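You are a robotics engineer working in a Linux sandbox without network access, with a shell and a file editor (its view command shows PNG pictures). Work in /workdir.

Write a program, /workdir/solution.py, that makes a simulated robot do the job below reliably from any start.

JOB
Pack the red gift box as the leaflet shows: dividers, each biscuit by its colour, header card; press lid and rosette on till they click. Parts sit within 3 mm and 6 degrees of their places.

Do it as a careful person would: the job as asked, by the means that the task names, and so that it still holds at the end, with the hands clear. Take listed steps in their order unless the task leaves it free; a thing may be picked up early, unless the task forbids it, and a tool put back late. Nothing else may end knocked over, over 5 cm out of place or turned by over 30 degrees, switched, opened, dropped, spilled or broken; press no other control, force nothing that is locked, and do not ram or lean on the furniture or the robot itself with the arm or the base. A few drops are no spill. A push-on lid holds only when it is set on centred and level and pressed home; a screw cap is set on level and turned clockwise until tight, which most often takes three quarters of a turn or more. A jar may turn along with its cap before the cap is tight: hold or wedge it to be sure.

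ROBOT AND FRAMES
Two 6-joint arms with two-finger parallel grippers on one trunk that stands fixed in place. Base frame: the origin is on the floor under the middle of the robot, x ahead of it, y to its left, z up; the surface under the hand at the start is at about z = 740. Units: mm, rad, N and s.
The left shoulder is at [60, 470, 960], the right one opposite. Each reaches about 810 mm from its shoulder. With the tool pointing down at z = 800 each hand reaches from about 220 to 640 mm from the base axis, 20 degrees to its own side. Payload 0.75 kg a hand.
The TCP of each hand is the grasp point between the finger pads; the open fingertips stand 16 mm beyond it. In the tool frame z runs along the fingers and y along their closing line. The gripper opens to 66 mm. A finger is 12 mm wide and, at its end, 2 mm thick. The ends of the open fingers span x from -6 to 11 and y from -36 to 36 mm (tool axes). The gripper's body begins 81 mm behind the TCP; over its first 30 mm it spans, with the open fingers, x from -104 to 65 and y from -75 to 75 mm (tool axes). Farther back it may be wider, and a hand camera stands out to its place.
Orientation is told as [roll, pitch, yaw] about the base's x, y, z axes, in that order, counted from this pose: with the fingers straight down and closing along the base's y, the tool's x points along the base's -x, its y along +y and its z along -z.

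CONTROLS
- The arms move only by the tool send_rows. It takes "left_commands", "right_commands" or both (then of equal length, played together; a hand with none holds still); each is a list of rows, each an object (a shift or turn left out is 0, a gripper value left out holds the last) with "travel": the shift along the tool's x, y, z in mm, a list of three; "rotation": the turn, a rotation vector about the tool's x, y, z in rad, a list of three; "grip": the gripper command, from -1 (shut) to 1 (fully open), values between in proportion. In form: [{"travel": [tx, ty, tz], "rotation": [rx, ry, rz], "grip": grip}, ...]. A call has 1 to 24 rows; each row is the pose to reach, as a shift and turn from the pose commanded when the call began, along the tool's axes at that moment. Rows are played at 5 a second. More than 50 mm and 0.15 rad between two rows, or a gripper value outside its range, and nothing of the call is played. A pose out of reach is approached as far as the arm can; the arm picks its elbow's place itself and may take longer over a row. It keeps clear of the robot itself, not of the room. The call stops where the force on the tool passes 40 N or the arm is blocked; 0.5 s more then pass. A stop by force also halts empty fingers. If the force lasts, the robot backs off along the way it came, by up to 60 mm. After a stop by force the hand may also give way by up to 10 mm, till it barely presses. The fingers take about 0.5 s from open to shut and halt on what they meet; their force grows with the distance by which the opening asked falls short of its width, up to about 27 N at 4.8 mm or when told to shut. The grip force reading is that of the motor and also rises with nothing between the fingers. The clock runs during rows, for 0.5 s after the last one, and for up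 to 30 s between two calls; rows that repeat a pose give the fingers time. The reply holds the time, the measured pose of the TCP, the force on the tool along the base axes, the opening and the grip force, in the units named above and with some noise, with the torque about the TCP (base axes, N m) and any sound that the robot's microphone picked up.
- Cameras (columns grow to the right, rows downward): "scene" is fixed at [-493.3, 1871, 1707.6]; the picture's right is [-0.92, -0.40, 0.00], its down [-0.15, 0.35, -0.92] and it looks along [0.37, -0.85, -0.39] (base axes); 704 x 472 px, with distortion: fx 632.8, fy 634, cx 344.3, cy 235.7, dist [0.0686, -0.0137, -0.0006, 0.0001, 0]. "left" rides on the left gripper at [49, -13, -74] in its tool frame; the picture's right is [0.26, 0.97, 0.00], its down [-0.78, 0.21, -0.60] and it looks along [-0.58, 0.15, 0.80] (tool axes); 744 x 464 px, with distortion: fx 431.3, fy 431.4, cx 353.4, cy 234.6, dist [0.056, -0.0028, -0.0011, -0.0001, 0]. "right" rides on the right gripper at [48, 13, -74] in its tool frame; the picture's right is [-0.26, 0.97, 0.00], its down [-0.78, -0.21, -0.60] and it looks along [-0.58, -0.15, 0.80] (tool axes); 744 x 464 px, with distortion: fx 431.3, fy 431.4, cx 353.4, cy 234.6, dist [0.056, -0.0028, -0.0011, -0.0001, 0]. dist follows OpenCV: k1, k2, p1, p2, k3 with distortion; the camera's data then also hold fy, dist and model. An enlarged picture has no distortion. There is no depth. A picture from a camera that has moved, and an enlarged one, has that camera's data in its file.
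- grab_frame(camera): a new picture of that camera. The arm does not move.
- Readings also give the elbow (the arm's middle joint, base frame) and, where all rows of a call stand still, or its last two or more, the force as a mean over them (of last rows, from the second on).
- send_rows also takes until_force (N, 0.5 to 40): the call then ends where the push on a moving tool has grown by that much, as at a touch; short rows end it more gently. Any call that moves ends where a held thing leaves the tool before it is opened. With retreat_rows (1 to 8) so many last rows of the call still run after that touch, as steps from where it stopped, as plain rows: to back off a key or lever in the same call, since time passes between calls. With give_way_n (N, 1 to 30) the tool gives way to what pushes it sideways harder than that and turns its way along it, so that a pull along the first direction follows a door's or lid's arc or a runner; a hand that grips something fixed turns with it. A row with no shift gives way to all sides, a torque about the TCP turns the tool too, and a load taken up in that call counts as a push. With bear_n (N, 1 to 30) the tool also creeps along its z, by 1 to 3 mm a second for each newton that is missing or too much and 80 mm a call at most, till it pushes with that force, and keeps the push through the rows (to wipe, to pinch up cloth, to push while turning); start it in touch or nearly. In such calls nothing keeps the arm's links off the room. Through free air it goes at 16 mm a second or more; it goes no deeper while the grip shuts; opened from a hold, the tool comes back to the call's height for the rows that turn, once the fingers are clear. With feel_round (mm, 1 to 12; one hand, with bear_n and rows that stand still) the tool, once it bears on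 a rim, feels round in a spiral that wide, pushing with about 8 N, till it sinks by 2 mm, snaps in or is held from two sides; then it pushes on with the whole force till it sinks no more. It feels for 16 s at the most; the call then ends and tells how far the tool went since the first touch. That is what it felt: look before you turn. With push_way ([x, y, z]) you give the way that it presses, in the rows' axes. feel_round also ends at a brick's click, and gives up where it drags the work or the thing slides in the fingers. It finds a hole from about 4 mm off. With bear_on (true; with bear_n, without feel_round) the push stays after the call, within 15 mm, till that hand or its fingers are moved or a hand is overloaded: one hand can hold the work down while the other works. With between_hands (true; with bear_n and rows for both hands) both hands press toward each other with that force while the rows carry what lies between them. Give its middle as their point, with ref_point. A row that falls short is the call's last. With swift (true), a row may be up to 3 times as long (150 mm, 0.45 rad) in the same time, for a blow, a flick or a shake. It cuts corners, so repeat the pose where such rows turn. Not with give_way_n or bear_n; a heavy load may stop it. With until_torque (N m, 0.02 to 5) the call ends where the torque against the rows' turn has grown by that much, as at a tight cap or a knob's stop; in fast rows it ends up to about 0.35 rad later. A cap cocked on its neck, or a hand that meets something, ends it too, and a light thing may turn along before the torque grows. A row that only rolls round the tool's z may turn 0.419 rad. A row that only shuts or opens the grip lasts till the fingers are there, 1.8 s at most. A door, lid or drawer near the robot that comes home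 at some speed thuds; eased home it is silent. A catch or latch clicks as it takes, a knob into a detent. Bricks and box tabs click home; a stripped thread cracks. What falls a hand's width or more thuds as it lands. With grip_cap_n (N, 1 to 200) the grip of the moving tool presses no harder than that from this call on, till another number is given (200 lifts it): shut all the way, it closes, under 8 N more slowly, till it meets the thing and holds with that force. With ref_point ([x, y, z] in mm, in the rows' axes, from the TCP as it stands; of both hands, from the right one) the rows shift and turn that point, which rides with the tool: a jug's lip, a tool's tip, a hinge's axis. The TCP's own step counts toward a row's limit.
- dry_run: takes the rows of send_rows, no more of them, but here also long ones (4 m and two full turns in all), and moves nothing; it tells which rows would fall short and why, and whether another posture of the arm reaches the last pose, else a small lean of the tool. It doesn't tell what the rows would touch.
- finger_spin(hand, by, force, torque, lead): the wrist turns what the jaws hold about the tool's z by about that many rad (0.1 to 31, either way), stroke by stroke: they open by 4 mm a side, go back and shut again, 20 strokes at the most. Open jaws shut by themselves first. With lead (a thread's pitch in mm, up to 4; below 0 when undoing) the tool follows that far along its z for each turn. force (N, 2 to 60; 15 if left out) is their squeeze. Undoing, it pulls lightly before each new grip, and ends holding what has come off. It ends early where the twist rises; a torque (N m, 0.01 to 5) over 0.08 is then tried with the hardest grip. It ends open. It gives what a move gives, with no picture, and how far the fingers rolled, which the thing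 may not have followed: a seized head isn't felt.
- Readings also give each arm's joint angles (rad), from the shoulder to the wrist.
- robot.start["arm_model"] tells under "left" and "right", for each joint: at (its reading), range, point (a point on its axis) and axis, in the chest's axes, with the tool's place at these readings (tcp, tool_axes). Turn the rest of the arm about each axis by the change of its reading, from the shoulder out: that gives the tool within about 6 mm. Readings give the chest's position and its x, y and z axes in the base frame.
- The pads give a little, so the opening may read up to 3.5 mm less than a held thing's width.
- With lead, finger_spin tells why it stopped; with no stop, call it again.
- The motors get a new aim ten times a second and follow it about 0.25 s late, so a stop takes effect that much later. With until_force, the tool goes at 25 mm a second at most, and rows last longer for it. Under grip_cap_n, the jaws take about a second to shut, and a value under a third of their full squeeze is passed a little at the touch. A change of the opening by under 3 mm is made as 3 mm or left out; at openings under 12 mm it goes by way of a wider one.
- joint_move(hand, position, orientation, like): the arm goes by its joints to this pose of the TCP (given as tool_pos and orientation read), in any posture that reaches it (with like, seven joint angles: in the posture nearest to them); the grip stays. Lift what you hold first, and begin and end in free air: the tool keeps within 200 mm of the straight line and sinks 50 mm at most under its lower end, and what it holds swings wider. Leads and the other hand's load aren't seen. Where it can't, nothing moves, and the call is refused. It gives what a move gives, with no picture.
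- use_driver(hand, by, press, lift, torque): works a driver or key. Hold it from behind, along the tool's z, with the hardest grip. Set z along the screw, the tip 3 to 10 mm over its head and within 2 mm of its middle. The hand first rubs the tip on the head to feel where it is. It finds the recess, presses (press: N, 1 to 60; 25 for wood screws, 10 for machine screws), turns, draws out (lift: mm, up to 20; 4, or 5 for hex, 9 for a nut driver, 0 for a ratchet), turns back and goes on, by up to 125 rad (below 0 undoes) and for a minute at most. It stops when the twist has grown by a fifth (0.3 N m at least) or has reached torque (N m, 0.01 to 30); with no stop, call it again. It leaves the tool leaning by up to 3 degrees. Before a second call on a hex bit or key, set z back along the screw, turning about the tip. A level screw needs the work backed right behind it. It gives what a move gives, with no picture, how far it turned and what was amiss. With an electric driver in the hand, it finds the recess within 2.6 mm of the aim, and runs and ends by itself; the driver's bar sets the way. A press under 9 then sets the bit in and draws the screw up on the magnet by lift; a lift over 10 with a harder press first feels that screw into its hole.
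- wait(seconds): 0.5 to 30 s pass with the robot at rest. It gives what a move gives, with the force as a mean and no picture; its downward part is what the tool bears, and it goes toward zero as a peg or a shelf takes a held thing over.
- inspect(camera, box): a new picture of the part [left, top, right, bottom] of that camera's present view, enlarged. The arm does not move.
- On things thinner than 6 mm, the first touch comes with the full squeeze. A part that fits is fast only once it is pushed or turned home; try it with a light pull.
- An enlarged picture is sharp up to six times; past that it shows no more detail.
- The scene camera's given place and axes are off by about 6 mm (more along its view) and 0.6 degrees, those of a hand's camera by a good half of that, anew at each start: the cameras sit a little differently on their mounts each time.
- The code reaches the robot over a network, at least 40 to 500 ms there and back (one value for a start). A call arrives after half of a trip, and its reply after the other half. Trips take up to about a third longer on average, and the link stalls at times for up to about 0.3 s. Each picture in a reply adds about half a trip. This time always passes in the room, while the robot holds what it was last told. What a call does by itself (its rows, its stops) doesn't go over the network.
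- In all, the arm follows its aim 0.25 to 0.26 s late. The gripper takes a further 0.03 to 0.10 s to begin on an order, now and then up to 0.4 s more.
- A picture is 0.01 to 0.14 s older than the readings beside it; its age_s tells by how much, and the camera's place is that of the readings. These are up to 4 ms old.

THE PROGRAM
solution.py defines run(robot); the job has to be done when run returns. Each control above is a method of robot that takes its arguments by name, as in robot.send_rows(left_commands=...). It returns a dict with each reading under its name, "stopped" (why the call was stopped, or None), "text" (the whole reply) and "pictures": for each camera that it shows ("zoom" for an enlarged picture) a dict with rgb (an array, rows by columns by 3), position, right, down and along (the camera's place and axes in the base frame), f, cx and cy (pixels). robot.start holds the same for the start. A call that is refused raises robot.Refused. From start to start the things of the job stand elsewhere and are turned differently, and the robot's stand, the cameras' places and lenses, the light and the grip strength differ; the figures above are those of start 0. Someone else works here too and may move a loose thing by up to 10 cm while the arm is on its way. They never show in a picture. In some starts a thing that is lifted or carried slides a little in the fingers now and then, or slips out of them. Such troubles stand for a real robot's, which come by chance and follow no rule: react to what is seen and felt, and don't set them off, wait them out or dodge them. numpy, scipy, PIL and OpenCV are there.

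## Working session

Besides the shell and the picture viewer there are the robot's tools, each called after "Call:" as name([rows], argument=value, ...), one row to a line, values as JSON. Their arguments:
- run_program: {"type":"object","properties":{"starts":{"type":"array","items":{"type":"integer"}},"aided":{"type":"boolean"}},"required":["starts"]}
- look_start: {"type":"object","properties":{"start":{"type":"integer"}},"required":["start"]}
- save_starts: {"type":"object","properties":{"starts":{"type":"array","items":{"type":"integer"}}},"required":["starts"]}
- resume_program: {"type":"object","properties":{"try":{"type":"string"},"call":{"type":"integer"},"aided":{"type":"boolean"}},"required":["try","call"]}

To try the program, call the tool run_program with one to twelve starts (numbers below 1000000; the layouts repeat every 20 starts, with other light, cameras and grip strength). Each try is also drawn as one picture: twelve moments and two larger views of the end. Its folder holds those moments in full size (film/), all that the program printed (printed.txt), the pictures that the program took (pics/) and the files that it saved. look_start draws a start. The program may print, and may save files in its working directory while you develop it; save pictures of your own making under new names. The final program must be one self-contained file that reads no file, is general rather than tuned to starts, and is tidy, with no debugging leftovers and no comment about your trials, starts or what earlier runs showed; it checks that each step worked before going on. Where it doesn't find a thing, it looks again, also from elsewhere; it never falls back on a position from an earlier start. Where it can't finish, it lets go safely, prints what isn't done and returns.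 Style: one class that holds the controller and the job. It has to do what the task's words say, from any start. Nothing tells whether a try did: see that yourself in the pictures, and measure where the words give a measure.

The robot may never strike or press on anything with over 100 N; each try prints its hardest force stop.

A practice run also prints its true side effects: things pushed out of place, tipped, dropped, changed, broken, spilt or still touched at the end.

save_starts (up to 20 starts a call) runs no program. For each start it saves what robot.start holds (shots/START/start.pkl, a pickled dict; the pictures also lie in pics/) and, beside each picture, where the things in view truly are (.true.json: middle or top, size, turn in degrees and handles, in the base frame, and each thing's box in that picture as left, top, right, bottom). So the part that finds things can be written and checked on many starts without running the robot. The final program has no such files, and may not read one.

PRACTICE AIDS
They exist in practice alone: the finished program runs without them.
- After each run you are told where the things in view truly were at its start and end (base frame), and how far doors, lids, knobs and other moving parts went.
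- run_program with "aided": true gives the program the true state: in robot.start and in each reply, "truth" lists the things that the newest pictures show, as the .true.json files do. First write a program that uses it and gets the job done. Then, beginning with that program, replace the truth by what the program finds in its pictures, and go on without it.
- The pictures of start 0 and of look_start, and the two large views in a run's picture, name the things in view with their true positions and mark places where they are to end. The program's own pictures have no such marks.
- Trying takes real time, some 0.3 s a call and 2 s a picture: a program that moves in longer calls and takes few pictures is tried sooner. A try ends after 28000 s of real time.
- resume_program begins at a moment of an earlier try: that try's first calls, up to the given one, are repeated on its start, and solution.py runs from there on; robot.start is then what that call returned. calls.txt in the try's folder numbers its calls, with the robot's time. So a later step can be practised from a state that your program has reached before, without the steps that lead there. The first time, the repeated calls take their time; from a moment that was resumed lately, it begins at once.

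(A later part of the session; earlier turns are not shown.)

```bash
cd /workdir; cat src/job1.py
```

```text
# ---------------------------------------------------------------- the controller and the job

ARM_DOUBT = np.r_[0.015, 0.008, 0.01, 0.04, 0.04, 0.04, 8, 8, 4, 2.5, 2.5, 5, [0.005] * 3]
FLEX = np.r_[[0.7] * 3, [0.0025] * 3]
READING = np.r_[[0.25] * 3, [0.0007] * 3]
BOX_STATE, THING_STATE = slice(42, 45), slice(45, 51)
TIPS = pose((4.0, 0.0, 16.0))
FULL_OPENING = 66.0
HOVER = 45.0
CORNERS = np.array(list(itertools.product((1, -1), repeat=3)))


class GiftBoxPacker:
    """Packs the gift box. Poses are true ones in the base frame, unless they are called read."""

    def __init__(self, robot):
        self.robot = robot
        self.left, self.right = self.arms = make_arm(robot.start, "left", 0), make_arm(robot.start, "right", 21)
        self.state = np.zeros(51)
        self.doubt = np.diag(np.r_[ARM_DOUBT, FLEX, ARM_DOUBT, FLEX, 25, 25, 0.08, np.ones(6)] ** 2)
        self.box_guess = self.leaflet = self.focus = None
        self.steps, self.things, self.album, self.surveys = leaflet_steps(), [], [], 0
        self.take(robot.start)

    # ------------------------------------------------------------ readings and belief

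    def take(self, reply):
        """Notes a reply's readings. What was known of an arm's flex fades as the arm moves on."""
        for arm in self.arms:
            joints = backward(arm, read_pose(reply, arm.name), np.inf)
            moved = 0.0 if arm.joints is None else np.sum(np.abs(joints - arm.joints))
            if moved > 0.004:
                kept = np.exp(-moved)
                self.state[arm.flex] *= kept
                self.doubt[arm.flex] *= kept
                self.doubt[:, arm.flex] *= kept
                self.doubt[arm.flex, arm.flex] += np.diag((1 - kept ** 2) * FLEX ** 2 + READING ** 2)
            arm.joints, arm.gap = joints, reply[arm.name + "_finger_gap"]
        return reply

    def other(self, arm):
        return self.left if arm is self.right else self.right

    def tool(self, arm, joints=None, state=None):
        joints = arm.joints if joints is None else joints
        state = self.state if state is None else state
        return shifted(forward(arm, joints + state[arm.offsets]), state[arm.shift]) @ twist(state[arm.flex])

    def mount(self, arm, state=None):
        return arm.mount @ twist((self.state if state is None else state)[arm.mounting])

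    def box(self, state=None):
        x, y, yaw = (self.state if state is None else state)[BOX_STATE]
        return self.box_guess @ pose((x, y, 0), about(Z, yaw))

    def joints_for(self, arm, tool, reach=WRIST_REACH):
        """The readings at which the tool truly has this pose, or None."""
        joints = backward(arm, shifted(tool @ inverse(twist(self.state[arm.flex])), -self.state[arm.shift]), reach)
        if joints is None:
            return None
        joints = joints - self.state[arm.offsets]
        within = np.all(joints > arm.limits[:, 0] + 0.08) and np.all(joints < arm.limits[:, 1] - 0.08)
        return joints if within and joints[4] > 0.2 and abs(joints[3]) < 2.0 else None

    # ------------------------------------------------------------ moving

    def synchronise(self, arm):
        """Makes the commanded pose known, by commanding one outright. For free air only."""
        aim = forward(arm, arm.joints + sag(arm, arm.joints))
        angles = Rotation.from_matrix(aim[:3, :3] @ DOWN).as_euler("xyz")
        self.take(self.robot.joint_move(hand=arm.name, position=aim[:3, 3].tolist(), orientation=angles.tolist()))
        arm.aim, arm.stopped = aim, False

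    def play(self, arm, commands, **options):
        """Sends joint commands as rows. Tells whether they all ran."""
        aims = [arm.aim]
        for aim in (forward(arm, command) for command in commands):
            last, step = aims[-1], difference(aim, aims[-1])
            count = int(max(np.linalg.norm(step[:3]) / 48, np.linalg.norm(step[3:]) / 0.14)) + 1
            aims += [blend(last, aim, (i + 1) / count) for i in range(count)]
        for first in range(1, len(aims), 24):
            steps = [inverse(arm.aim) @ aim for aim in aims[first:first + 24]]
            rows = [{"travel": step[:3, 3].tolist(), "rotation": turn_vector(step).tolist()} for step in steps]
            reply = self.take(self.robot.send_rows(**{arm.name + "_commands": rows}, **options))
            if reply["stopped"] or "out of reach" in reply["text"]:
                arm.aim, arm.stopped = forward(arm, arm.joints + sag(arm, arm.joints)), True
                return False
            arm.aim = arm.aim @ steps[-1]
        return True

    def follow(self, arm, waypoints, pace=30.0, free=True):
        """Moves through joint angles, pace mm a row. Each command leads its joint by the joint's friction."""
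        path = [arm.joints]
        for goal in waypoints:
            change = jacobian(arm, (path[-1] + goal) / 2) @ (goal - path[-1])
            count = max(1.1 * np.linalg.norm(change[:3]) / pace, 1.15 * np.linalg.norm(change[3:]) / 0.11,
                        np.max(np.abs(goal - path[-1])) / 0.11)
            path += list(np.linspace(path[-1], goal, int(count) + 2)[1:])
        path.insert(-1, 0.2 * path[-2] + 0.8 * path[-1]) if len(path) > 2 else None
        commands, way, since = [], np.zeros(6), path[0].copy()
        for before, joints in zip(path, path[1:]):
            now = np.where(np.abs(joints - before) > 1e-4, np.sign(joints - before), way)
            since, way = np.where(now != way, before, since), now
            run = np.abs(joints - since)
            lead = np.where(way > 0, *arm.lead) * np.where(run < 5e-4, 0, 0.8 + 0.2 * np.minimum(run / 0.01, 1))
            commands.append(joints + sag(arm, joints) + lead)
        goal = path[-1]
        if not self.play(arm, commands + [commands[-1]] * 2 + [goal + sag(arm, goal) + arm.lead.mean(0)]):
            return False
        if free:
            change = np.clip(0.3 * (goal - arm.joints), -0.002, 0.002) * (run > 0.002)
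            arm.lead += change * np.array([way > 0, way < 0])
        return True

    def slide(self, arm, goal, pace=15.0, free=True):
        """Moves the tool along a straight line."""
        start = self.tool(arm)
        count = int(np.linalg.norm(difference(goal, start) * (1, 1, 1, 150, 150, 150)) / pace) + 1
        path = [self.joints_for(arm, blend(start, goal, (i + 1) / count), WRIST_REACH + 4) for i in range(count)]
        if any(joints is None for joints in path):
            raise RuntimeError(f"the {arm.name} arm cannot reach along its way")
        return self.follow(arm, path, 1.2 * pace, free)

    def settle(self, arm, goal, side=0.5, height=1.5, yaw=0.004, tilt=0.015, free=True):
        """Corrects the tool's pose till it is within these bounds, sparing the joints that stick the most."""
        bounds = np.array([side, side, height, tilt, tilt, yaw])
        for _ in range(7):
            error = difference(goal, self.tool(arm)) / bounds
            if np.max(np.abs(error)) < 1:
                return True
            slopes = jacobian(arm, arm.joints) / bounds[:, None]
            for used in ([0, 3, 4, 5], [0, 1, 3, 4, 5], [0, 1, 2, 3, 4, 5]):
                step, part = np.zeros(6), slopes[:, used]
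                step[used] = np.linalg.solve(part.T @ part + np.eye(len(used)) / 0.04 ** 2, part.T @ error)
                if np.max(np.abs(error - slopes @ step)) < 0.6:
                    break
            if not self.follow(arm, [arm.joints + step], 10.0, free):
                return False
        return np.max(np.abs(difference(goal, self.tool(arm)) / bounds)) < 2

    def set_opening(self, arm, gap, **options):
        grip = float(np.clip(2 * gap / FULL_OPENING - 1, -1, 1))
        self.take(self.robot.send_rows(**{arm.name + "_commands": [{"grip": grip}]}, **options))

    # ------------------------------------------------------------ keeping clear

    def obstacles(self, without=None):
        """Blocks round the table and all that is known to stand on it."""
        blocks = [block(pose(), (2000, 2000, 100), (0, 0, TABLE - 100))]
        blocks += [block(arm.base, (75, 75, 100), (0, 0, -50)) for arm in self.arms]
        blocks.append(block(self.left.base, (215, 620, 30), (-80, -470, -155)))
        if self.box_guess is not None:
            box, (half_x, half_y), wall, height = self.box(), BOX.half, BOX.wall / 2, BOX.height
            blocks += [block(box, (wall, half_y, height), (side * (half_x - wall), 0, 0)) for side in (1, -1)]
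            blocks += [block(box, (half_x, wall, height), (0, side * (half_y - wall), 0)) for side in (1, -1)]
            blocks.append(block(box, (8, 39, BOX.pocket_top), (half_x + 8, 0, 0)))
            if self.leaflet is None:
                blocks.append(block(box @ pose((105, 0, 0), about(Y, LEAFLET.lean)), (60, 340, 200), (60, 0, 150)))
            else:
                blocks.append(block(self.leaflet, (60, LEAFLET.half_width + 8, 200), (57, 0, 150)))
        return blocks + [block(self.where(thing), thing.kind.half) for thing in self.things
                         if thing is not without and thing.arm is None]

    def body(self, arm):
        """Points on the hand and on what it holds, in the tool's frame."""
        if arm.held is None:
            return hand_points(arm.gap)
        x, y, z = arm.held.kind.half
        rim = [wire((x, y, level), (x, -y, level), (-x, -y, level), (-x, y, level), (x, y, level)) for level in (z, -z)]
        return np.vstack([hand_points(arm.gap), carry(TIPS @ arm.held.pose, np.vstack(rim))])

    def apart(self, arm, joints, body):
        """How much room the other arm leaves at these joint angles."""
        other = self.other(arm)
        theirs = arm_points(other, other.joints)
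        return min(cdist(arm_points(arm, joints), theirs).min() - 70,
                   cdist(carry(self.tool(arm, joints), body), theirs).min() - 35)

    def room(self, arm, joints, body, blocks):
        return min(self.apart(arm, joints, body), clearance(carry(self.tool(arm, joints), body), blocks))

    def route(self, arm, goal, margin=25.0):
        """Joint angles to pass on the way to the goal, so that the hand keeps clear; or None."""
        body, blocks = self.body(arm), self.obstacles()
        ends = [arm.joints, goal]
        rooms = [self.room(arm, joints, body, blocks) for joints in ends]
        places = [self.tool(arm, joints)[:3, 3] for joints in ends]

        def clear(first, second):
            for joints in np.linspace(first, second, int(np.max(np.abs(second - first) * (1, 1, 1, .4, .4, .25)) / 0.03) + 2):
                place = self.tool(arm, joints)[:3, 3]
                needed = min(margin, *(room - 2 + 0.2 * np.linalg.norm(place - end) for room, end in zip(rooms, places)))
                if self.room(arm, joints, body, blocks) < needed:
                    return False
            return True

        def drawn(joints, rise, back):
            tool = self.tool(arm, joints)
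            inward = unit((arm.base[:3, 3] - tool[:3, 3]) * (1, 1, 0))
            return self.joints_for(arm, shifted(tool, rise * Z + back * inward))

        if clear(*ends):
            return [goal]
        for rise, back in ((30, 10), (60, 20), (100, 40), (60, 100), (150, 80), (120, 200), (200, 200)):
            first, last = (drawn(joints, rise, back) for joints in ends)
            for vias in ([first], [last], [first, last]):
                way = [arm.joints, *vias, goal]
                if all(joints is not None for joints in vias) and all(map(clear, way, way[1:])):
                    return way[1:]
        return None

    def go(self, arm, tool):
        """Takes the tool to a pose through free air."""
        if arm.stopped:
            self.synchronise(arm)
        goal = self.joints_for(arm, tool, WRIST_REACH + 3)
        if goal is None:
            raise RuntimeError(f"the {arm.name} arm cannot reach its goal")
        way = self.route(arm, goal) if self.apart(arm, goal, self.body(arm)) > 10 else None
        if way is None:
            self.park(self.other(arm))
            way = self.route(arm, goal)
        if way is None:
            raise RuntimeError(f"the {arm.name} arm finds no clear way")
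        arm.parked = False
        if not self.follow(arm, way, 25.0 if arm.held else 32.0):
            raise RuntimeError(f"the {arm.name} arm met something on its way")

    def park(self, arm):
        if not arm.parked:
            arm.parked = True
            self.go(arm, pose((340, arm.side * 420, TABLE + 220), hand_axes(0.0)))
            arm.parked = True

    # ------------------------------------------------------------ looking

    def snap(self, arm, points=None):
        """A picture of the hand's camera; with points, enlarged on them."""
        height, width = arm.lens.rgb.shape[:2]
        frame = np.array([0, 0, width, height])
        if points is not None:
            pixels = project(arm.lens, carry(inverse(self.tool(arm) @ self.mount(arm)), points))
            low, high = (np.clip(bound, 0, frame[2:]) for bound in (pixels.min(0), pixels.max(0)))
            size = frame[2:] * np.clip(np.max((high - low + 30) / frame[2:]), 0.3, 1.0)
            corner = np.clip((low + high - size) / 2, 0, frame[2:] - size)
            frame = np.r_[corner, corner + size]
        reply = self.robot.inspect(camera=arm.name, box=[int(value) for value in frame])
        view = make_view(reply["pictures"]["zoom"], arm.balance)
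        view.arm, view.joints, view.gap = arm, arm.joints, arm.gap
        view.camera = self.tool(arm) @ self.mount(arm)
        return view

    def camera(self, view, state=None):
        return self.tool(view.arm, view.joints, state) @ self.mount(view.arm, state)

    def vantage(self, arm, target, distance, azimuth, slant, aside=0.45, margin=30.0):
        """A tool pose whose camera sees the target about this far away, towards this azimuth and this far off the vertical.

        The target appears aside of the fingers' direction by that angle.
        """
        body, blocks = self.body(arm), self.obstacles()
        eye = self.mount(arm)[:3, 3]
        options = itertools.product((0, 0.25, -0.25, 0.5, -0.5, 0.9, -0.9, 1.4, -1.4), (0, 0.15, -0.15, 0.3, -0.3, 0.5, 0.7),
                                    (1, 1.15, 1.35, 1.6))
        for swing, lean, scale in sorted(options, key=lambda o: o[0] ** 2 + 4 * o[1] ** 2 + 3 * (o[2] - 1) ** 2):
            axes = hand_axes(azimuth + swing, slant + lean - aside)
            ahead = eye * (1, 0, 1) + scale * distance * np.array([-np.sin(aside), 0, np.cos(aside)])
            tool = pose(target - axes @ ahead, axes)
            joints = self.joints_for(arm, tool, WRIST_REACH - 8)
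            sight_line = np.linspace(carry(tool, eye), target, 16)[:-5]
            if joints is not None and self.room(arm, joints, body, blocks) > margin and clearance(sight_line, blocks) > 20:
                return tool
        return None

    def bearing(self, arm, place):
        offset = np.asarray(place)[:2] - arm.base[:2, 3]
        return np.arctan2(offset[1], offset[0])

    def adopt(self, result):
        self.state, self.doubt = result.values, result.doubt
        thing, change = self.focus, twist(self.state[THING_STATE])
        if thing is not None:
            thing.pose = change @ thing.pose if thing.arm else thing.pose @ change
        self.state[THING_STATE] = 0

    # ------------------------------------------------------------ calibration

    def calibrate_camera(self, arm):
        """Finds the camera's place on the hand from the fingers, and its colour cast from the table."""
        views = []
        for gap in (36.0, FULL_OPENING):
            self.set_opening(arm, gap)
            views.append(self.snap(arm))
        result = fit(lambda state: [(view, finger_outline(view.gap), inverse(self.mount(arm, state))) for view in views],
                     self.state, self.doubt, (12, 8, 5, 3, 1.5, 0.7))
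        if result.hits.min() < 45:
            return False
        self.adopt(result)
        self.doubt[arm.mounting, arm.mounting] += np.diag(np.r_[[0.15] * 3, [0.002] * 3] ** 2)
        arm.balance = arm.balance * white_balance(views[-1].rgb)
        return True

    def sight_box(self, view, reaches):
        """Corrects the belief by the box's outline in a picture. Tells whether it was seen."""
        result = fit(lambda state: [(view, box_outline, inverse(self.camera(view, state)) @ self.box(state))],
                     self.state, self.doubt, reaches)
        seen = result.hits[0] > max(50, 0.45 * result.expected[0]) and result.strain < 60
        if seen:
            self.adopt(result)
            view.camera = self.camera(view)
        return seen

    def find_box(self):
        """Looks where the first pictures show most red, then from place to place, till the box's outline fits."""
        views = [make_view(picture) for picture in self.robot.start["pictures"].values()]
        for view in views:
            view.camera = view.read
        arm = self.right
        for place in (spot_box(views)[0][:2, 3], (450, -100), (450, 100), (450, -300), (600, 0), (300, 0)):
            for _ in range(2):
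                tool = self.vantage(arm, np.r_[place, TABLE + 30], 340, 0.4, 0.5)
                if tool is None:
                    break
                self.go(arm, tool)
                view = self.snap(arm)
                self.box_guess, score = spot_box([view])
                if score > 0.45 and self.sight_box(view, (20, 12, 8, 4, 2, 1)):
                    return
                place, self.box_guess = self.box_guess[:2, 3], None
                if score < 0.1:
                    break
        raise RuntimeError("the box was not found")

    def calibrate_arm(self, arm):
        """Finds the errors of the arm's readings by looking at the box from several sides."""
        middle = carry(self.box(), (0, 0, 30))
        seen = 0
        for swing, slant, distance in ((0, 0.5, 320), (0.9, 0.4, 270), (-0.9, 0.4, 270), (-0.4, 0.9, 260), (0.4, 0.3, 220),
                                       (0.4, 0.8, 300), (-0.5, 0.5, 320), (0, 0.6, 260)):
            tool = self.vantage(arm, middle, distance, self.bearing(arm, middle) - arm.side * swing, slant)
            if tool is not None:
                self.go(arm, tool)
                view = self.snap(arm)
                self.album.append(view)
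                seen += self.sight_box(view, (25, 16, 10, 6, 3, 1.5, 1) if seen < 3 else (8, 4, 2, 1))
            if seen == 5:
                return
        if seen < 3:
            raise RuntimeError(f"the {arm.name} arm could not be calibrated")

    def prepare(self):
        for arm in self.arms:
            self.synchronise(arm)
        for arm in self.arms:
            self.park(arm)
            for yaw in (0.6, -0.6, 1.2, None):
                if self.calibrate_camera(arm):
                    break
                if yaw is None:
                    raise RuntimeError(f"the {arm.name} camera does not show its fingers")
                self.go(arm, pose((380, arm.side * 300, TABLE + 200), hand_axes(yaw, -0.2)))
        self.find_box()
        for arm in (self.right, self.left):
            self.calibrate_arm(arm)
            self.park(arm)
        for view in self.album:
            view.camera = self.camera(view)
        self.leaflet = spot_leaflet(self.album, self.box())
```

```bash
cd /workdir; cat src/job2.py src/job3.py
```

```text
    # ------------------------------------------------------------ finding the parts

    def where(self, thing, state=None):
        """A thing's pose. That of a held one is kept relative to the fingertips."""
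        state = self.state if state is None else state
        change = twist(state[THING_STATE]) if thing is self.focus else np.eye(4)
        return self.tool(thing.arm, state=state) @ TIPS @ change @ thing.pose if thing.arm else thing.pose @ change

    def attend(self, thing, spread):
        """Takes a thing's pose into the belief, with this doubt about it."""
        self.focus = thing
        self.doubt[THING_STATE] = self.doubt[:, THING_STATE] = 0
        self.doubt[THING_STATE, THING_STATE] = np.diag(np.square(spread))

    def sight(self, thing, views, reaches):
        """Corrects the belief by the outlines of the thing and of the box. Tells whether the thing was seen."""
        def layout(state):
            frames = [(lambda eye: thing.kind.outline(thing, eye), self.where(thing, state)), (box_outline, self.box(state))]
            cameras = [inverse(self.camera(view, state)) for view in views]
            return [(view, outline, into @ frame) for outline, frame in frames for view, into in zip(views, cameras)]

        result = fit(layout, self.state, self.doubt, reaches)
        hits, expected = result.hits[:len(views)].sum(), result.expected[:len(views)].sum()
        seen = hits >= max(18, 0.45 * expected) and result.strain < 70
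        if seen:
            self.adopt(result)
        return seen

    def overlook(self, arm, place, swing=0.0):
        """A picture from high over a place on the table, or None."""
        tool = self.vantage(arm, np.r_[place[:2], TABLE + 20], 340, self.bearing(arm, place) + swing, 0.3)
        if tool is None:
            return None
        self.go(arm, tool)
        view = self.snap(arm)
        self.sight_box(view, (5, 2.5, 1))
        return view

    def spot(self, kind, views, area):
        """Things of a kind that lie loose in an area: not in the box and not on the leaflet."""
        taken = [block(self.box(), (*BOX.half, 100)), block(self.leaflet, (150, LEAFLET.half_width, 300), (140, 0, 0))]
        return [Record(kind=kind, colour=colour, pose=pose((*frame[:2, 3], TABLE + kind.rest), frame[:3, :3]),
                       arm=None, lodged=False, packed=False)
                for frame, colour in kind.spot(views, area, kind) if clearance(frame[:3, 3][None], taken) > 8]

    def survey(self):
        """Looks over the whole table, each time from other sides, and notes all loose parts anew."""
        swing, views = (0.0, 0.6, -0.6)[self.surveys % 3], []
        self.surveys += 1
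        for arm in self.arms:
            self.park(self.other(arm))
            for x, y in ((300, 60), (300, 290), (310, 500), (520, 470), (520, 240)):
                views.append(self.overlook(arm, (x, arm.side * y), swing))
        views = [view for view in views if view is not None]
        self.things = [thing for thing in self.things if thing.packed or thing.arm]
        self.things += [thing for kind in KINDS for thing in self.spot(kind, views, TABLE_TOP)]

    # ------------------------------------------------------------ planning

    def effort(self, arm, tips, opening, blocks):
        """What speaks against working with the fingertips at this pose; infinite without reach or room."""
        tool = tips @ inverse(TIPS)
        low, high = (self.joints_for(arm, shifted(tool, rise * Z), WRIST_REACH - 3) for rise in (0, HOVER))
        if low is None or high is None:
            return np.inf
        room = clearance(carry(tool, hand_points(opening)), blocks)
        if room < 1.5:
            return np.inf
        return (low[5] / 2.5) ** 2 + low[3] ** 2 + 0.1 / low[2] ** 2 + 3 / room

    def plan(self, thing, source, target):
        """The easiest way for one arm to take a thing from one pose to another, or None."""
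        kind, blocks, plans = thing.kind, self.obstacles(thing), []
        drop = 26.0 if kind is BISCUIT and target[2, 3] < TABLE + BOX.height and self.over_box(target) else 0.0
        for arm, (grasp, cost) in itertools.product(self.arms, kind.grasps):
            frames = []
            for frame, yaws, rise in ((target, kind.set if self.over_box(target) else kind.taken, drop), (source, kind.taken, 0.0)):
                options = [frame @ pose(axes=about(Z, yaw)) for yaw in yaws]
                efforts = [self.effort(arm, shifted(option, rise * Z) @ grasp, kind.opening, blocks) for option in options]
                cost += min(efforts)
                if cost == np.inf:
                    break
                frames.append(options[np.argmin(efforts)])
            else:
                plans.append(Record(cost=cost, arm=arm, thing=thing, grasp=grasp, target=frames[0], source=frames[1]))
        return min(plans, key=lambda plan: plan.cost, default=None)

    def over_box(self, frame):
        return np.all(np.abs(carry(inverse(self.box()), frame[:3, 3])[:2]) < np.add(BOX.half, (20, 0)))

    # ------------------------------------------------------------ taking and setting

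    def corners(self, thing, frame=None):
        return carry(self.where(thing) if frame is None else frame, CORNERS * thing.kind.half)

    def observe(self, arm, place):
        """Turns the other hand's camera on a place at which this arm works."""
        other = self.other(arm)
        tool = self.vantage(other, place, 230, self.bearing(other, place), 0.95)
        if tool is None:
            raise RuntimeError(f"the {other.name} hand finds no place to watch from")
        if np.max(np.abs(difference(tool, self.tool(other)) * (1, 1, 1, 200, 200, 200))) > 35:
            self.go(other, tool)

    def watch(self, arm, thing, reaches):
        """Measures a thing at the box, from the other hand."""
        box = carry(self.box(), CORNERS * (*BOX.half, 0) + BOX.height * Z)
        return self.sight(thing, [self.snap(self.other(arm), np.vstack([box, self.corners(thing)]))], reaches)

    def pick(self, plan):
        arm, thing, kind = plan.arm, plan.thing, plan.thing.kind
        thing.pose = plan.source

        def goal(rise=0.0):
            return shifted(self.where(thing) @ plan.grasp @ inverse(TIPS), rise * Z)

        self.set_opening(arm, FULL_OPENING)
        self.go(arm, goal(HOVER))
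        self.attend(thing, kind.loose)
        if not self.sight(thing, [self.snap(arm)], (10, 6, 3, 1.5, 1)):
            raise RuntimeError(f"the {kind.name} is not where it was")
        self.set_opening(arm, kind.opening)
        above = kind.half[2] - plan.grasp[2, 3] + 4
        self.slide(arm, goal(above))
        self.settle(arm, goal(above), 1.0, 2.5, 0.015)
        self.slide(arm, goal(), 8.0)
        self.settle(arm, goal(), 0.6, 1.2, 0.008)
        self.set_opening(arm, 0.0, grip_cap_n=kind.squeeze)
        held = inverse(self.tool(arm) @ TIPS) @ self.where(thing)
        thing.pose, thing.arm, thing.lodged, arm.held = pose(held[:3, 3] * (1, 0, 1), plan.grasp[:3, :3].T), arm, False, thing
        self.slide(arm, shifted(self.tool(arm), HOVER * Z), 10.0, free=False)
        self.check_grip(arm)

    def check_grip(self, arm):
        if not arm.held.kind.width - 4 < arm.gap < arm.held.kind.width + 4:
            raise RuntimeError(f"the {arm.held.kind.name} is not between the fingers")

    def release(self, arm, opening):
        thing = arm.held
        thing.pose, thing.arm, arm.held = self.where(thing), None, None
        self.set_opening(arm, opening)

    def insert(self, arm, place):
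        """Sets a flat part into its slot; the place is given in the box's frame."""
        thing, kind = arm.held, arm.held.kind

        def goal(rise=0.0):
            return shifted(self.box() @ place @ inverse(TIPS @ thing.pose), rise * Z)

        self.go(arm, goal(kind.entry + 10))
        self.observe(arm, carry(self.box() @ place, 25 * Z))
        self.attend(thing, (3, 0.4, 3, 0.05, 0.06, 0.015))
        if not self.watch(arm, thing, (10, 6, 3, 1.5, 0.8)):
            raise RuntimeError(f"the {kind.name} is not seen in the hand")
        self.slide(arm, goal(kind.entry + 3))
        self.settle(arm, goal(kind.entry + 3), tilt=0.008)
        self.watch(arm, thing, (2, 1, 0.7))
        self.settle(arm, goal(kind.entry + 3), tilt=0.008)
        self.slide(arm, goal(1.0), 4.0, free=False)
        thing.lodged = True
        self.attend(thing, (2, 0.4, 2, 0.05, 0.05, 0.015))
        self.watch(arm, thing, (6, 3, 1.5, 0.8))
        self.release(arm, kind.opening)
        self.slide(arm, shifted(self.tool(arm), HOVER * Z), 10.0)
        thing.pose = self.box() @ place
        self.attend(thing, (0.6, 1, 3, 0.04, 0.03, 0.006))
        self.watch(arm, thing, (6, 3, 1.5, 0.8))
        thing.packed = True
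```

```bash
cd /workdir; cat src/vis.py
```

```text
# ---------------------------------------------------------------- pictures

def make_view(picture, balance=(1.0, 1.0, 1.0)):
    """A picture without distortion, with its camera's data."""
    rgb = np.minimum(np.asarray(picture["rgb"], np.float32) * np.float32(balance), np.float32(255 * min(balance)))
    focal, centre = float(picture["f"]), np.array([picture["cx"], picture["cy"]], float)
    if "dist" in picture:
        given = np.array([[focal, 0, centre[0]], [0, picture["fy"], centre[1]], [0, 0, 1]])
        wanted = np.array([[focal, 0, centre[0]], [0, focal, centre[1]], [0, 0, 1]])
        rgb = cv2.undistort(rgb, given, np.asarray(picture["dist"], float), None, wanted)
    axes = Rotation.from_matrix(np.column_stack([picture[k] for k in ("right", "down", "along")]))
    return Record(rgb=rgb, free=free_of_robot(rgb), focal=focal, centre=centre,
                  read=pose(picture["position"], axes.as_matrix()))


def free_of_robot(rgb):
    """One where the picture shows neither its own margin nor a large dark patch, else zero."""
    _, labels, stats, _ = cv2.connectedComponentsWithStats(is_robot(rgb).astype(np.uint8))
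    large = (labels > 0) & (stats[:, cv2.CC_STAT_AREA] > 1500)[labels]
    return np.pad(~grow(large, 5)[2:-2, 2:-2], 2).astype(np.float32)


def grow(mask, size):
    return cv2.dilate(mask.astype(np.uint8), np.ones((size, size), np.uint8)) > 0


def white_balance(rgb):
    """Gains that make the table, the commonest light and pale surface, grey."""
    top = rgb.max(-1)
    pale = rgb[(top > 110) & (top < 248) & (rgb.min(-1) > 0.65 * top)]
    return np.median(pale.mean(1, keepdims=True) / pale, 0) if len(pale) > 2000 else np.ones(3)


def project(view, points):
    """Pixels of points that are given in the camera's frame."""
    return view.centre + view.focal * points[..., :2] / np.maximum(points[..., 2:], 1.0)


def sample(image, pixels):
    pixels = np.asarray(pixels, np.float32)
    return cv2.remap(image, pixels[..., 0], pixels[..., 1], cv2.INTER_LINEAR, borderMode=cv2.BORDER_CONSTANT)


def redness(rgb):
    return (rgb[..., 0] - np.maximum(rgb[..., 1], rgb[..., 2])) / (rgb[..., 0] + 25.0)


def yellowness(rgb):
    return (rgb[..., 1] - rgb[..., 2]) / (rgb[..., 1] + 25.0)


def is_robot(rgb):
    top = rgb.max(-1)
    return (top < 85) & (top - rgb.min(-1) < 0.3 * top + 12)


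def is_red(rgb):
    return (redness(rgb) > 0.36) & (yellowness(rgb) < 0.15)


def is_yellow(rgb):
    return (yellowness(rgb) > np.maximum(0.19, 0.12 + 1.1 * redness(rgb))) & (redness(rgb) > -0.03)


def is_wood(rgb):
    return (redness(rgb) > 0.1) & (redness(rgb) < 0.26) & (yellowness(rgb) > 0.16) & (yellowness(rgb) < 0.45)


def is_pink(rgb):
    return (yellowness(rgb) < -0.11) & (rgb[..., 0] > 1.12 * rgb[..., 1] + 5) & (redness(rgb) < 0.33)


def is_green(rgb):
    return rgb[..., 1] > 1.1 * np.maximum(rgb[..., 0], rgb[..., 2]) + 4


def is_brown(rgb):
    return (redness(rgb) > 0.19) & (redness(rgb) < 0.42) & (yellowness(rgb) > 0.04) & (yellowness(rgb) < 0.26)


def is_white(rgb):
    return (rgb.min(-1) > 0.85 * rgb.max(-1)) & (rgb.max(-1) > 85)


def red_edge(inside, outside):
    return (redness(inside) > 0.25) & (yellowness(inside) < 0.15) & (redness(inside) > redness(outside) + 0.2) \
        & (outside[..., 1] > inside[..., 1] + 15) & ~is_robot(outside) & ~is_yellow(outside)


def yellow_edge(inside, outside):
    return is_yellow(inside) & (yellowness(inside) > yellowness(outside) + 0.09) & ~is_robot(outside)


def ink_edge(inside, outside):
    return (redness(inside) > redness(outside) + 0.08) & (redness(outside) < 0.2) & (yellowness(outside) > 0.03)


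def clear_edge(inside, outside):
    return (inside.sum(-1) < outside.sum(-1)) & ~is_robot(inside)


def icing_edge(test):
    return lambda inside, outside: test(inside) & ~is_robot(outside) & (~test(outside) | (test is is_white))


def dark_edge(inside, outside):
    return is_robot(inside) & (outside.sum(-1) > 1.5 * inside.sum(-1) + 40)


# ---------------------------------------------------------------- outlines

def line(start, end, outward, test, bevel=0.0, spacing=3.0):
    """Points on a straight edge, with its direction, its outer side and the test of its colours."""
    start, end = np.asarray(start, float), np.asarray(end, float)
    count = max(2, int(np.linalg.norm(end - start) / spacing))
    points = start + np.outer((np.arange(count) + 0.5) / count, end - start)
    return Record(points=points, along=np.tile(unit(end - start), (count, 1)),
                  outward=np.tile(np.asarray(outward, float), (count, 1)), test=test, bevel=bevel)


def circle(count):
    angles = np.linspace(0, 2 * np.pi, count, endpoint=False)
    return np.column_stack([np.cos(angles), np.sin(angles), np.zeros(count)])


def turned(eye, rings, test):
    """Silhouette of a body that is round about z. Each of its rings has a radius, a height and a rounding."""
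    edges, rings = [], np.array(rings, float)
    for outward in np.split(circle(72), 8):
        wide, deep = rings[:, :1] - outward @ eye, eye[2] - rings[:, 1:2]
        radius, height, bevel = rings[np.argmax(np.arctan2(wide, deep) + rings[:, 2:] / np.hypot(wide, deep), 0)].T
        edges.append(Record(points=radius[:, None] * outward + np.outer(height, Z), along=np.cross(Z, outward),
                            outward=outward, test=test, bevel=bevel.mean()))
    return edges


def thin(edge, keep):
    edge.points, edge.along, edge.outward = edge.points[keep], edge.along[keep], edge.outward[keep]


def prism(eye, corners, axis, low, high, test, bevel=0.0, spacing=3.0, trim=0.0, ends=(True, True)):
    """Silhouette of a polygon, counter-clockwise about the axis, that is drawn out along that axis."""
    corners = np.asarray(corners, float)
    following = np.roll(corners, -1, 0)
    normals = unit(np.cross(following - corners, axis))
    facing = np.sum(normals * (eye - corners), 1) > 0
    edges = []
    for i, (start, end, normal) in enumerate(zip(corners, following, normals)):
        cut = unit(end - start) * trim
        for level, sign, wanted in ((low, -1, ends[0]), (high, 1, ends[1])):
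            if wanted and (sign * (eye @ axis - level) > 0) != facing[i]:
                edges.append(line(start + cut + level * axis, end - cut + level * axis,
                                  normal + sign * axis, test, bevel, spacing))
        if facing[i] != facing[i - 1] and high - low > 10:
            edges.append(line(start + (low + trim) * axis, start + (high - trim) * axis,
                              normal + normals[i - 1], test, bevel, spacing))
    return edges


def rectangle(half_x, half_y, middle_x=0.0):
    return [(middle_x + sx * half_x, sy * half_y, 0) for sx, sy in ((1, -1), (1, 1), (-1, 1), (-1, -1))]


# ---------------------------------------------------------------- fitting outlines to pictures

def find_edges(view, edges, placed, reach):
    """Looks across each expected edge point, up to reach mm, for a step between the right colours."""
    points, along, outward = (np.vstack([getattr(e, key) for e in edges]) for key in ("points", "along", "outward"))
    group = np.concatenate([np.full(len(e.points), i) for i, e in enumerate(edges)])
    bevel = np.array([e.bevel for e in edges])[group]
    seen = carry(placed, points)
    width = float(np.clip(reach * view.focal / max(np.median(seen[:, 2]), 60.0), 2.0, 70.0))
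    pixels = project(view, seen)
    tangent = unit(project(view, carry(placed, points + 0.1 * along)) - pixels)
    normal = tangent[:, ::-1] * (1, -1)
    normal *= np.sign(np.sum(normal * (project(view, carry(placed, points + 0.1 * outward)) - pixels), 1))[:, None]
    pixels = pixels + normal * (bevel * view.focal / np.maximum(seen[:, 2], 1.0))[:, None]
    size = np.array(view.rgb.shape[1::-1])
    shown = (seen[:, 2] > 25) & np.all((pixels > 4) & (pixels < size - 5), 1)
    margin = 5
    steps = np.arange(-2 * int(np.ceil(width)) - margin, 2 * int(np.ceil(width)) + margin + 1) * 0.5
    across = np.clip(pixels, -100, 2000)[:, None] + steps[None, :, None] * normal[:, None]
    profile = sum(sample(view.rgb, across + k * tangent[:, None]) for k in (-1.5, -0.5, 0.5, 1.5)) / 4
    slope = np.linalg.norm(profile[:, 4:] + profile[:, 3:-1] - profile[:, 1:-3] - profile[:, :-4], axis=2) / 2
    before, here, after = (slope[:, margin - 2 + k:slope.shape[1] - margin + 2 + k] for k in (-1, 0, 1))
    inside, outside = profile[:, :-2 * margin], profile[:, 2 * margin:]
    near_inside = profile[:, 2:-2 * margin + 2]
    good = (here >= before) & (here > after) & (here > 5) & shown[:, None]
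    good &= np.all((across > 1) & (across < size - 2), 2)[:, 2 * margin:]
    for test in {e.test for e in edges}:
        rows = np.isin(group, [i for i, e in enumerate(edges) if e.test is test])
        good[rows] &= test(inside[rows], outside[rows]) | test(near_inside[rows], outside[rows])
    offsets = steps[margin:-margin]
    score = np.where(good, here / (1 + (offsets / width) ** 2), 0)
    best = score.argmax(1)
    rows = np.flatnonzero(score.max(1) > 0)
    a, b, c = (s[rows, best[rows]] for s in (before, here, after))
    offset = offsets[best[rows]] + 0.25 * (a - c) / np.minimum(a - 2 * b + c, -1e-6)
    return Record(points=points[rows], normal=normal[rows], bevel=bevel[rows], group=group[rows], width=width,
                  pixels=pixels[rows] + offset[:, None] * normal[rows],
                  expected=int(np.sum(shown & ~is_robot(outside[:, len(offsets) // 2]))))


def misses(view, match, placed):
    """By how many pixels the edges that were found lie outside the outline, and how that changes with its pose."""
    seen = carry(placed, match.points)
    error = np.sum((match.pixels - project(view, seen)) * match.normal, 1) - match.bevel * view.focal / seen[:, 2]
    depth = np.sum(match.normal * seen[:, :2], 1) + match.bevel
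    slope = np.column_stack([-match.normal, depth / seen[:, 2]]) * view.focal / seen[:, 2:]
    return error, np.hstack([slope, np.cross(seen, slope)])


def fit(layout, mean, doubt, reaches, start=None):
    """Finds the unknowns that lay outlines on pictures.

    layout(unknowns) lists (view, outline, the outline's pose in that camera's frame). The unknowns are
    expected about the mean with the covariance doubt; reaches are the search widths in mm, round by round.
    """
    root, count = np.linalg.cholesky(doubt), len(mean)
    state = np.zeros(count) if start is None else np.linalg.solve(root, start - mean)
    information, items = np.eye(count), layout(mean + root @ state)
    for index, reach in enumerate(reaches):
        if index == 0 or reach > 4:
            nearby = [layout(mean + root @ (state + step)) for step in 1e-3 * np.eye(count)]
            motions = [np.column_stack([small_twist(near[i][2] @ inverse(placed)) / 1e-3 for near in nearby])
                       for i, (_, _, placed) in enumerate(items)]
        matches = [find_edges(view, outline(inverse(placed)[:3, 3]), placed, reach) for view, outline, placed in items]
        for share in (0.6, 0.3, 0.15):
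            information, pull = np.eye(count), state.copy()
            for (view, _, placed), match, motion in zip(items, matches, motions):
                error, slope = misses(view, match, placed)
                scale = max(share * match.width, 0.6)
                crowd = 1 + np.bincount(match.group)[match.group] / 4.0
                weight = 1 / (1 + (error / scale) ** 2) ** 2 / (crowd * max(0.25, 0.3 * scale) ** 2)
                slope = slope @ motion
                information += slope.T @ (slope * weight[:, None])
                pull += slope.T @ (weight * error)
            state = state - np.linalg.solve(information, pull)
            items = layout(mean + root @ state)
    errors = [misses(view, match, placed)[0] for (view, _, placed), match in zip(items, matches)]
    hits = np.array([np.sum(np.abs(error) < max(1.2, 0.4 * match.width)) for error, match in zip(errors, matches)])
    return Record(values=mean + root @ state, doubt=root @ np.linalg.solve(information, root.T), items=items,
                  matches=matches, errors=errors, hits=hits, expected=np.array([m.expected for m in matches]),
                  strain=float(state @ state))
```

```bash
cd /workdir; cat src/things.py
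```

```text
# ---------------------------------------------------------------- the things

TABLE = 740.0
TABLE_TOP = (490.0, 0.0), (290.0, 620.0)
CELL = 1.5
GLANCING = 0.6
LEAFLET = Record(half_width=210.0, length=300.0, lean=0.525)
ICINGS = {"brown": is_brown, "pink": is_pink, "green": is_green, "white": is_white}
ICING_EDGES = {colour: icing_edge(test) for colour, test in ICINGS.items()}
CARD_FRAME = 33.65, 31.7
KNOB = 16.5
ROS = [(18.3, 0.0, 3.4), (12.0, 7.0, 3.4), (9.0, -10.0, 3.4)]
BOX = Record(half=(74.1, 98.2), height=37.2, wall=3.0, floor=3.5, pitch=47.7, pocket=86.0, pocket_top=23.0)


def finger_outline(gap):
    """Edges of both fingers in the tool's frame."""
    def outline(eye):
        edges = []
        for side in (1, -1):
            def at(x, y, z):
                return x, side * (gap / 2 + y), z
            if side * eye[1] < gap / 2 - 4:
                edges.append(line(at(-1.98, 0.13, 14), at(-19.40, 4.98, -34), -X, dark_edge, spacing=2.0))
                edges.append(line(at(0, -0.07, 16), at(7, -0.07, 16), Z, dark_edge, spacing=1.0))
            edges.append(line(at(9.07, 2.59, 14), at(14.64, 14.86, -14), X, dark_edge, spacing=1.5))
        return edges
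    return outline


def box_outline(eye):
    """The box's silhouette, without the pocket and without the foot of a wall that is seen at a glancing angle."""
    half_x, half_y = BOX.half
    edges = prism(eye, rectangle(half_x - 1, half_y - 1), Z, 1.0, BOX.height - 1, red_edge, bevel=1.0, trim=3.0)
    for edge in edges:
        points, rays = edge.points, eye - edge.points
        outward = np.sum(rays * edge.outward * (1, 1, 0), 1)
        thin(edge, ((points[:, 0] < half_x - 3) | (np.abs(points[:, 1]) > 44))
             & ((points[:, 2] > 2) | (outward > GLANCING * rays[:, 2])))
    return edges


def divider_outline(thing, eye):
    """In the rack and in the box only the upper part shows."""
    _, length, height = thing.kind.half
    corners = [(0, length, -height), (0, length, height), (0, -length, height), (0, -length, -height)]
    edges = prism(eye, corners, X, -1.0, 1.0, yellow_edge, spacing=2.5, trim=2.0)
    for edge in edges:
        y, z = np.abs(edge.points[:, 1:].T)
        thin(edge, (edge.points[:, 2] > -8) | ((y < length - 6) & (thing.arm is not None) & (not thing.lodged)))
    return edges


def card_outline(thing, eye):
    """Both edges of the frame that is printed on the face in view."""
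    face = np.sign(eye[0])
    corners = [np.array((face, y * CARD_FRAME[0], z * CARD_FRAME[1])) for y, z in ((1, -1), (1, 1), (-1, 1), (-1, -1))]
    edges = []
    for start, end in zip(corners, corners[1:] + corners[:1]):
        way = unit(end - start)
        for outward in (np.cross(way, X), np.cross(X, way)):
            edges.append(line(start + 2 * way + 0.5 * outward, end - 2 * way + 0.5 * outward, outward, ink_edge, spacing=2.0))
    for edge in edges:
        thin(edge, (edge.points[:, 2] > -14) | ((thing.arm is not None) & (not thing.lodged)))
    return edges


def biscuit_outline(thing, eye):
    return turned(eye, [(10.5, 0.0, 8.0)], ICING_EDGES[thing.colour])


def lid_outline(thing, eye):
    rim = prism(eye, rectangle(*thing.kind.half[:2]), Z, -thing.kind.rest, 0.0, clear_edge, spacing=4.0, trim=6.0)
    return rim + turned(eye, [(8.0, 1.0, 1.0), (8.0, KNOB - 1.3, 1.0)], red_edge)


def rosette_outline(thing, eye):
    return turned(eye, ROS, yellow_edge)


# ---------------------------------------------------------------- maps of the table

def colours_at(view, points):
    """The colours that a picture shows at these points, and where they count."""
    seen = carry(inverse(view.camera), points)
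    pixels = np.clip(project(view, seen), -100, 2000)
    return sample(view.rgb, pixels), (seen[..., 2] > 20) & (sample(view.free, pixels) > 0.99)


def level_grid(area, height, cell=CELL):
    """Points over an area, given as its middle and half its size: rows run along y, columns along x."""
    xs, ys = (middle + np.arange(-half, half + cell / 2, cell) for middle, half in zip(*area))
    return np.stack(np.broadcast_arrays(xs[None], ys[:, None], TABLE + height), -1)


def plan_view(view, points):
    """The picture laid on a level grid. It counts where the camera looks down on it steeply enough."""
    rgb, counts = colours_at(view, points)
    rays = view.camera[:3, 3] - points
    return rgb, counts & (np.hypot(rays[..., 0], rays[..., 1]) < 1.7 * rays[..., 2])


def blobs(views, area, height, test):
    """Patches at this height that pass the test in nearly all pictures: each one's pose, length and width."""
    points, votes, seen = level_grid(area, height), 0, 0
    for view in views:
        rgb, counts = plan_view(view, points)
        votes, seen = votes + (grow(test(rgb) & counts, 3) & counts), seen + counts
    mask = cv2.morphologyEx((votes > 0.7 * seen).astype(np.uint8), cv2.MORPH_CLOSE, np.ones((4, 4), np.uint8))
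    for contour in cv2.findContours(mask, cv2.RETR_EXTERNAL, cv2.CHAIN_APPROX_SIMPLE)[0]:
        middle, size, angle = cv2.minAreaRect(contour)
        yaw = np.radians(angle - 90 * (size[0] > size[1]))
        place = points[0, 0] + CELL * np.r_[middle, 0] - (CELL / 2, CELL / 2, 0)
        yield pose(place, about(Z, (yaw + np.pi / 2) % np.pi - np.pi / 2)), CELL * max(size), CELL * min(size)


def edge_field(view, points):
    """Edges of a plan view as complex numbers that turn twice as fast as their normals, and where they count."""
    rgb, counts = plan_view(view, points)
    smooth = cv2.GaussianBlur(np.log(rgb + 20), (0, 0), 0.8)
    slope = cv2.Sobel(smooth, -1, 1, 0) + 1j * cv2.Sobel(smooth, -1, 0, 1)
    counts = ~grow(~counts, 3)
    return counts * np.sum(slope ** 2, -1) / (np.sum(np.abs(slope) ** 2, -1) + 0.25 ** 2), counts


def spot_box(views):
    """Where a red rectangle of the box's size fits best: its pose, and how well it fits."""
    cell, evidence = 5.0, 0.0
    points = level_grid(TABLE_TOP, 25.0, cell)
    for view in views:
        rgb, counts = colours_at(view, points)
        evidence = evidence + counts * np.where(is_red(rgb), 1.0, -1.0)
    evidence = np.clip(evidence, -1, 1).astype(np.float32)
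    grid = np.stack(np.meshgrid(*[np.arange(-30, 31) * cell] * 2), -1)
    best = (-np.inf, None)
    for yaw in np.radians(np.arange(-88, 90, 4)):
        beyond = np.max(np.abs(grid @ about(Z, yaw)[:2, :2]) - BOX.half, -1)
        kernel = np.select([beyond < 3, beyond < 25], [1.0, -0.5], 0.0).astype(np.float32)
        score = cv2.filter2D(np.maximum(evidence, 0), -1, kernel, borderType=cv2.BORDER_CONSTANT) \
            + cv2.filter2D(np.minimum(evidence, 0), -1, np.maximum(kernel, 0) / 2, borderType=cv2.BORDER_CONSTANT)
        at = np.unravel_index(score.argmax(), score.shape)
        best = max(best, (score[at] / np.sum(kernel > 0) - 0.02 * abs(yaw), pose((*points[at][:2], TABLE), about(Z, yaw))),
                   key=lambda entry: entry[0])
    return best[::-1]


def spot_leaflet(views, box):
    """The leaflet's pose: that of the leaning plane behind the box on which the pictures agree about the print."""
    grid = np.stack(np.broadcast_arrays(0.0, np.arange(-400.0, 401, 5)[None], np.arange(15.0, 170, 5)[:, None]), -1)

    def inks(frame, points):
        shown = [colours_at(view, carry(frame, points)) for view in views]
        counts = np.array([counts for _, counts in shown])
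        ink = np.array([np.clip(redness(rgb), 0, 0.3) for rgb, _ in shown])
        mean = np.sum(ink * counts, 0) / np.maximum(counts.sum(0), 1)
        return mean, np.sum(np.abs(ink - mean) * counts, 0) / np.maximum(counts.sum(0), 1)

    frames = [box @ pose((behind, 0, 0), about(Z, yaw) @ about(Y, LEAFLET.lean))
              for behind in np.arange(100, 200, 6) for yaw in np.radians(np.arange(-9, 10, 3))]
    frame = min(frames, key=lambda frame: inks(frame, grid[:, 55:-55])[1].mean())
    mean, spread = inks(frame, grid)
    printed = np.convolve(np.maximum(mean - 2 * spread, 0).sum(0), np.ones(int(2 * LEAFLET.half_width / 5) - 6), "same")
    return frame @ pose((0, np.mean(grid[0, printed > 0.99 * printed.max(), 1]), 0))


def spot_dividers(views, area, kind):
    for frame, length, width in blobs(views, area, kind.rest + kind.half[2] - 3, is_yellow):
        if abs(length - 2 * kind.half[1] - 4) < 20 and width < 26:
            yield frame, None


def spot_card(views, area, kind):
    """The card is found by its wooden stand."""
    for frame, length, width in blobs(views, area, 8.0, is_wood):
        if 44 < length < 68 and 10 < width < 42:
            yield frame, None


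def spot_rosette(views, area, kind):
    for frame, length, width in blobs(views, area, kind.rest, is_yellow):
        if 38 < width and length < 68:
            yield pose(frame[:3, 3]), None


def spot_lid(views, area, kind):
    """The lid is found by its knob; its yaw is that at which its rim lies on the most edges."""
    for frame, length, width in blobs(views, area, kind.rest + 7, is_red):
        if 10 < width < 23 and length < 36:
            points = level_grid((frame[:2, 3], (132, 132)), kind.rest - 2)
            field, counts = (sum(layers) for layers in zip(*(edge_field(view, points) for view in views)))
            field = field / np.maximum(counts, 1)
            rim = prism(1e4 * Z, rectangle(*kind.half[:2]), Z, 0, 0, None)
            on_rim, normals = (np.vstack([getattr(edge, key) for edge in rim]) @ (1, 1j, 0) for key in ("points", "outward"))

            def score(yaw):
                cells = np.outer((0.98, 1.0, 1.02), on_rim) * np.exp(1j * yaw) / CELL + len(points) // 2 * (1 + 1j)
                found = field[np.rint(cells.imag).astype(int), np.rint(cells.real).astype(int)]
                return np.mean(np.max(np.real(found * np.conj(normals * np.exp(1j * yaw)) ** 2), 0))

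            yaw = max(np.radians(np.arange(-90, 90)), key=score)
            if score(yaw) > 0.1:
                yield pose(frame[:3, 3], about(Z, yaw)), None


def spot_biscuits(views, area, kind):
    """Biscuits are found by their round edges, outside and at the hole, and named by their icing."""
    points = level_grid(area, kind.rest + 1)
    steps = np.arange(-16, 17) * CELL
    offsets = steps[None] + 1j * steps[:, None]
    outer, inner = (np.exp(-((np.abs(offsets) - radius) / 2) ** 2) for radius in (18.8, 4.5))
    rims, double = 0.8 * outer / outer.sum() + 0.2 * inner / inner.sum(), np.exp(2j * np.angle(offsets))
    field, seen = (sum(layers) for layers in zip(*(edge_field(view, points) for view in views)))
    field = field / np.maximum(seen, 1)
    kernels = [rims * double * (1 + np.cos(np.angle(double) - way)) for way in np.radians([0, 90, 180, 270])]
    score = np.min([sum(cv2.filter2D(np.array(part(field), float), -1, part(kernel)) for part in (np.real, np.imag))
                    for kernel in kernels], 0)
    peaks = (score == cv2.dilate(score, np.ones((31, 31)))) & (score > 0.3)
    icing = (11 * circle(48) + 5 * Z)[None]
    for place in points[peaks][np.argsort(-score[peaks])]:
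        rgb = np.vstack([rgb[counts] for rgb, counts in (plan_view(view, place + icing) for view in views)])
        for colour, test in ICINGS.items():
            if len(rgb) and np.mean(test(rgb)) > 0.6:
                yield pose(place), colour


# ---------------------------------------------------------------- kinds of parts

def grasps(height, offsets, tilts, yaws):
    """Poses of the fingertips in a part's frame, each with what speaks against it."""
    return [(pose((0, offset, height), hand_axes(yaw, tilt)), 4 * tilt ** 2 + (offset / 70) ** 2)
            for offset, tilt, yaw in itertools.product(offsets, tilts, yaws)]


HALF_TURNS = 0.0, np.pi
DIAGONALS = np.radians([45, 135, -45, -135])
ALL_ROUND = np.radians(np.arange(0, 360, 15))
TILTS = 0.0, 0.15, 0.3, 0.45, 0.6

# A part's frame lies at its middle, z up, and a flat part's x is its normal; the lid's lies at the foot of its knob.
#   rest: height of that frame over the table where the part is laid out; loose: doubt about that pose
#   taken, set: turns about z that change nothing where it is taken and where it is set
#   width, opening, squeeze: for the fingers; entry: height over its place at which it begins to enter
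LONG = Record(name="long divider", half=(1.0, 95.0, 14.0), rest=22.0, loose=(5, 6, 0.7, 0.004, 0.03, 0.03),
              outline=divider_outline, spot=spot_dividers, taken=HALF_TURNS, set=HALF_TURNS,
              grasps=grasps(0.0, (24, -24, -62, -72), (-0.3, -0.15, *TILTS), [np.pi / 2]),
              width=2.0, opening=13.0, squeeze=200, entry=34.0)
SHORT = Record(**{**vars(LONG), "name": "short divider", "half": (1.0, 70.5, 14.0),
                  "grasps": grasps(0.0, (0, 4, -40, -45), (-0.3, -0.15, *TILTS), [np.pi / 2])})
BISCUIT = Record(name="biscuit", half=(18.5, 18.5, 8.0), rest=12.0, loose=(6, 6, 1.5, 0.02, 0.02, 0.01),
                 outline=biscuit_outline, spot=spot_biscuits, taken=ALL_ROUND, set=DIAGONALS,
                 grasps=grasps(-3.0, [0], TILTS, [0]), width=37.0, opening=52.0, squeeze=4, entry=34.0)
CARD = Record(name="card", half=(1.0, 37.0, 35.0), rest=43.0, loose=(8, 4, 0.7, 0.004, 0.04, 0.06),
              outline=card_outline, spot=spot_card, taken=HALF_TURNS, set=HALF_TURNS,
              grasps=grasps(19.0, (0, -12, -22), (*TILTS, 0.75, 0.9), [np.pi / 2]),
              width=2.0, opening=16.0, squeeze=200, entry=20.0)
LID = Record(name="lid", half=(77.5, 101.5, 9.0), rest=9.0, loose=(5, 5, 0.6, 0.003, 0.003, 0.03),
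             outline=lid_outline, spot=spot_lid, taken=HALF_TURNS, set=HALF_TURNS,
             grasps=grasps(4.0, [0], TILTS, ALL_ROUND[:12]), width=18.0, opening=34.0, squeeze=200, entry=8.0)
ROSETTE = Record(name="rosette", half=(22.0, 22.0, 13.0), rest=13.0, loose=(6, 6, 0.6, 0.01, 0.01, 0.01),
                 outline=rosette_outline, spot=spot_rosette, taken=ALL_ROUND, set=ALL_ROUND,
                 grasps=grasps(-4.0, [0], TILTS, [0]), width=43.0, opening=60.0, squeeze=20, entry=17.0)
KINDS = LONG, SHORT, CARD, LID, ROSETTE, BISCUIT

# The leaflet's rows of biscuits from near to far, each from left to right.
ROWS = ("brown", "pink", "green", "white"), ("pink", "green", "white", "brown"), ("green", "white", "brown", "pink")


def leaflet_steps():
    """The parts in the leaflet's order, each with its place in the box's frame."""
    def step(kind, x, y, z, yaw=0.0, colour=None):
        return Record(kind=kind, colour=colour, place=pose((x, y, z), about(Z, yaw)), thing=None)

    pitch, floor, lid = BOX.pitch, BOX.floor, BOX.height + 2
    return [*(step(LONG, side * pitch / 2, 0, floor + LONG.half[2]) for side in (1, -1)),
            *(step(SHORT, 0, side * pitch, floor + SHORT.half[2], np.pi / 2) for side in (1, 0, -1)),
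            *(step(BISCUIT, (i - 1) * pitch, (1.5 - k) * pitch, floor + BISCUIT.half[2], colour=colour)
              for i, row in enumerate(ROWS) for k, colour in enumerate(row)),
            step(CARD, BOX.pocket, 0, floor + CARD.half[2]), step(LID, 0, 0, lid), step(ROSETTE, 0, 0, lid + ROSETTE.rest)]
```

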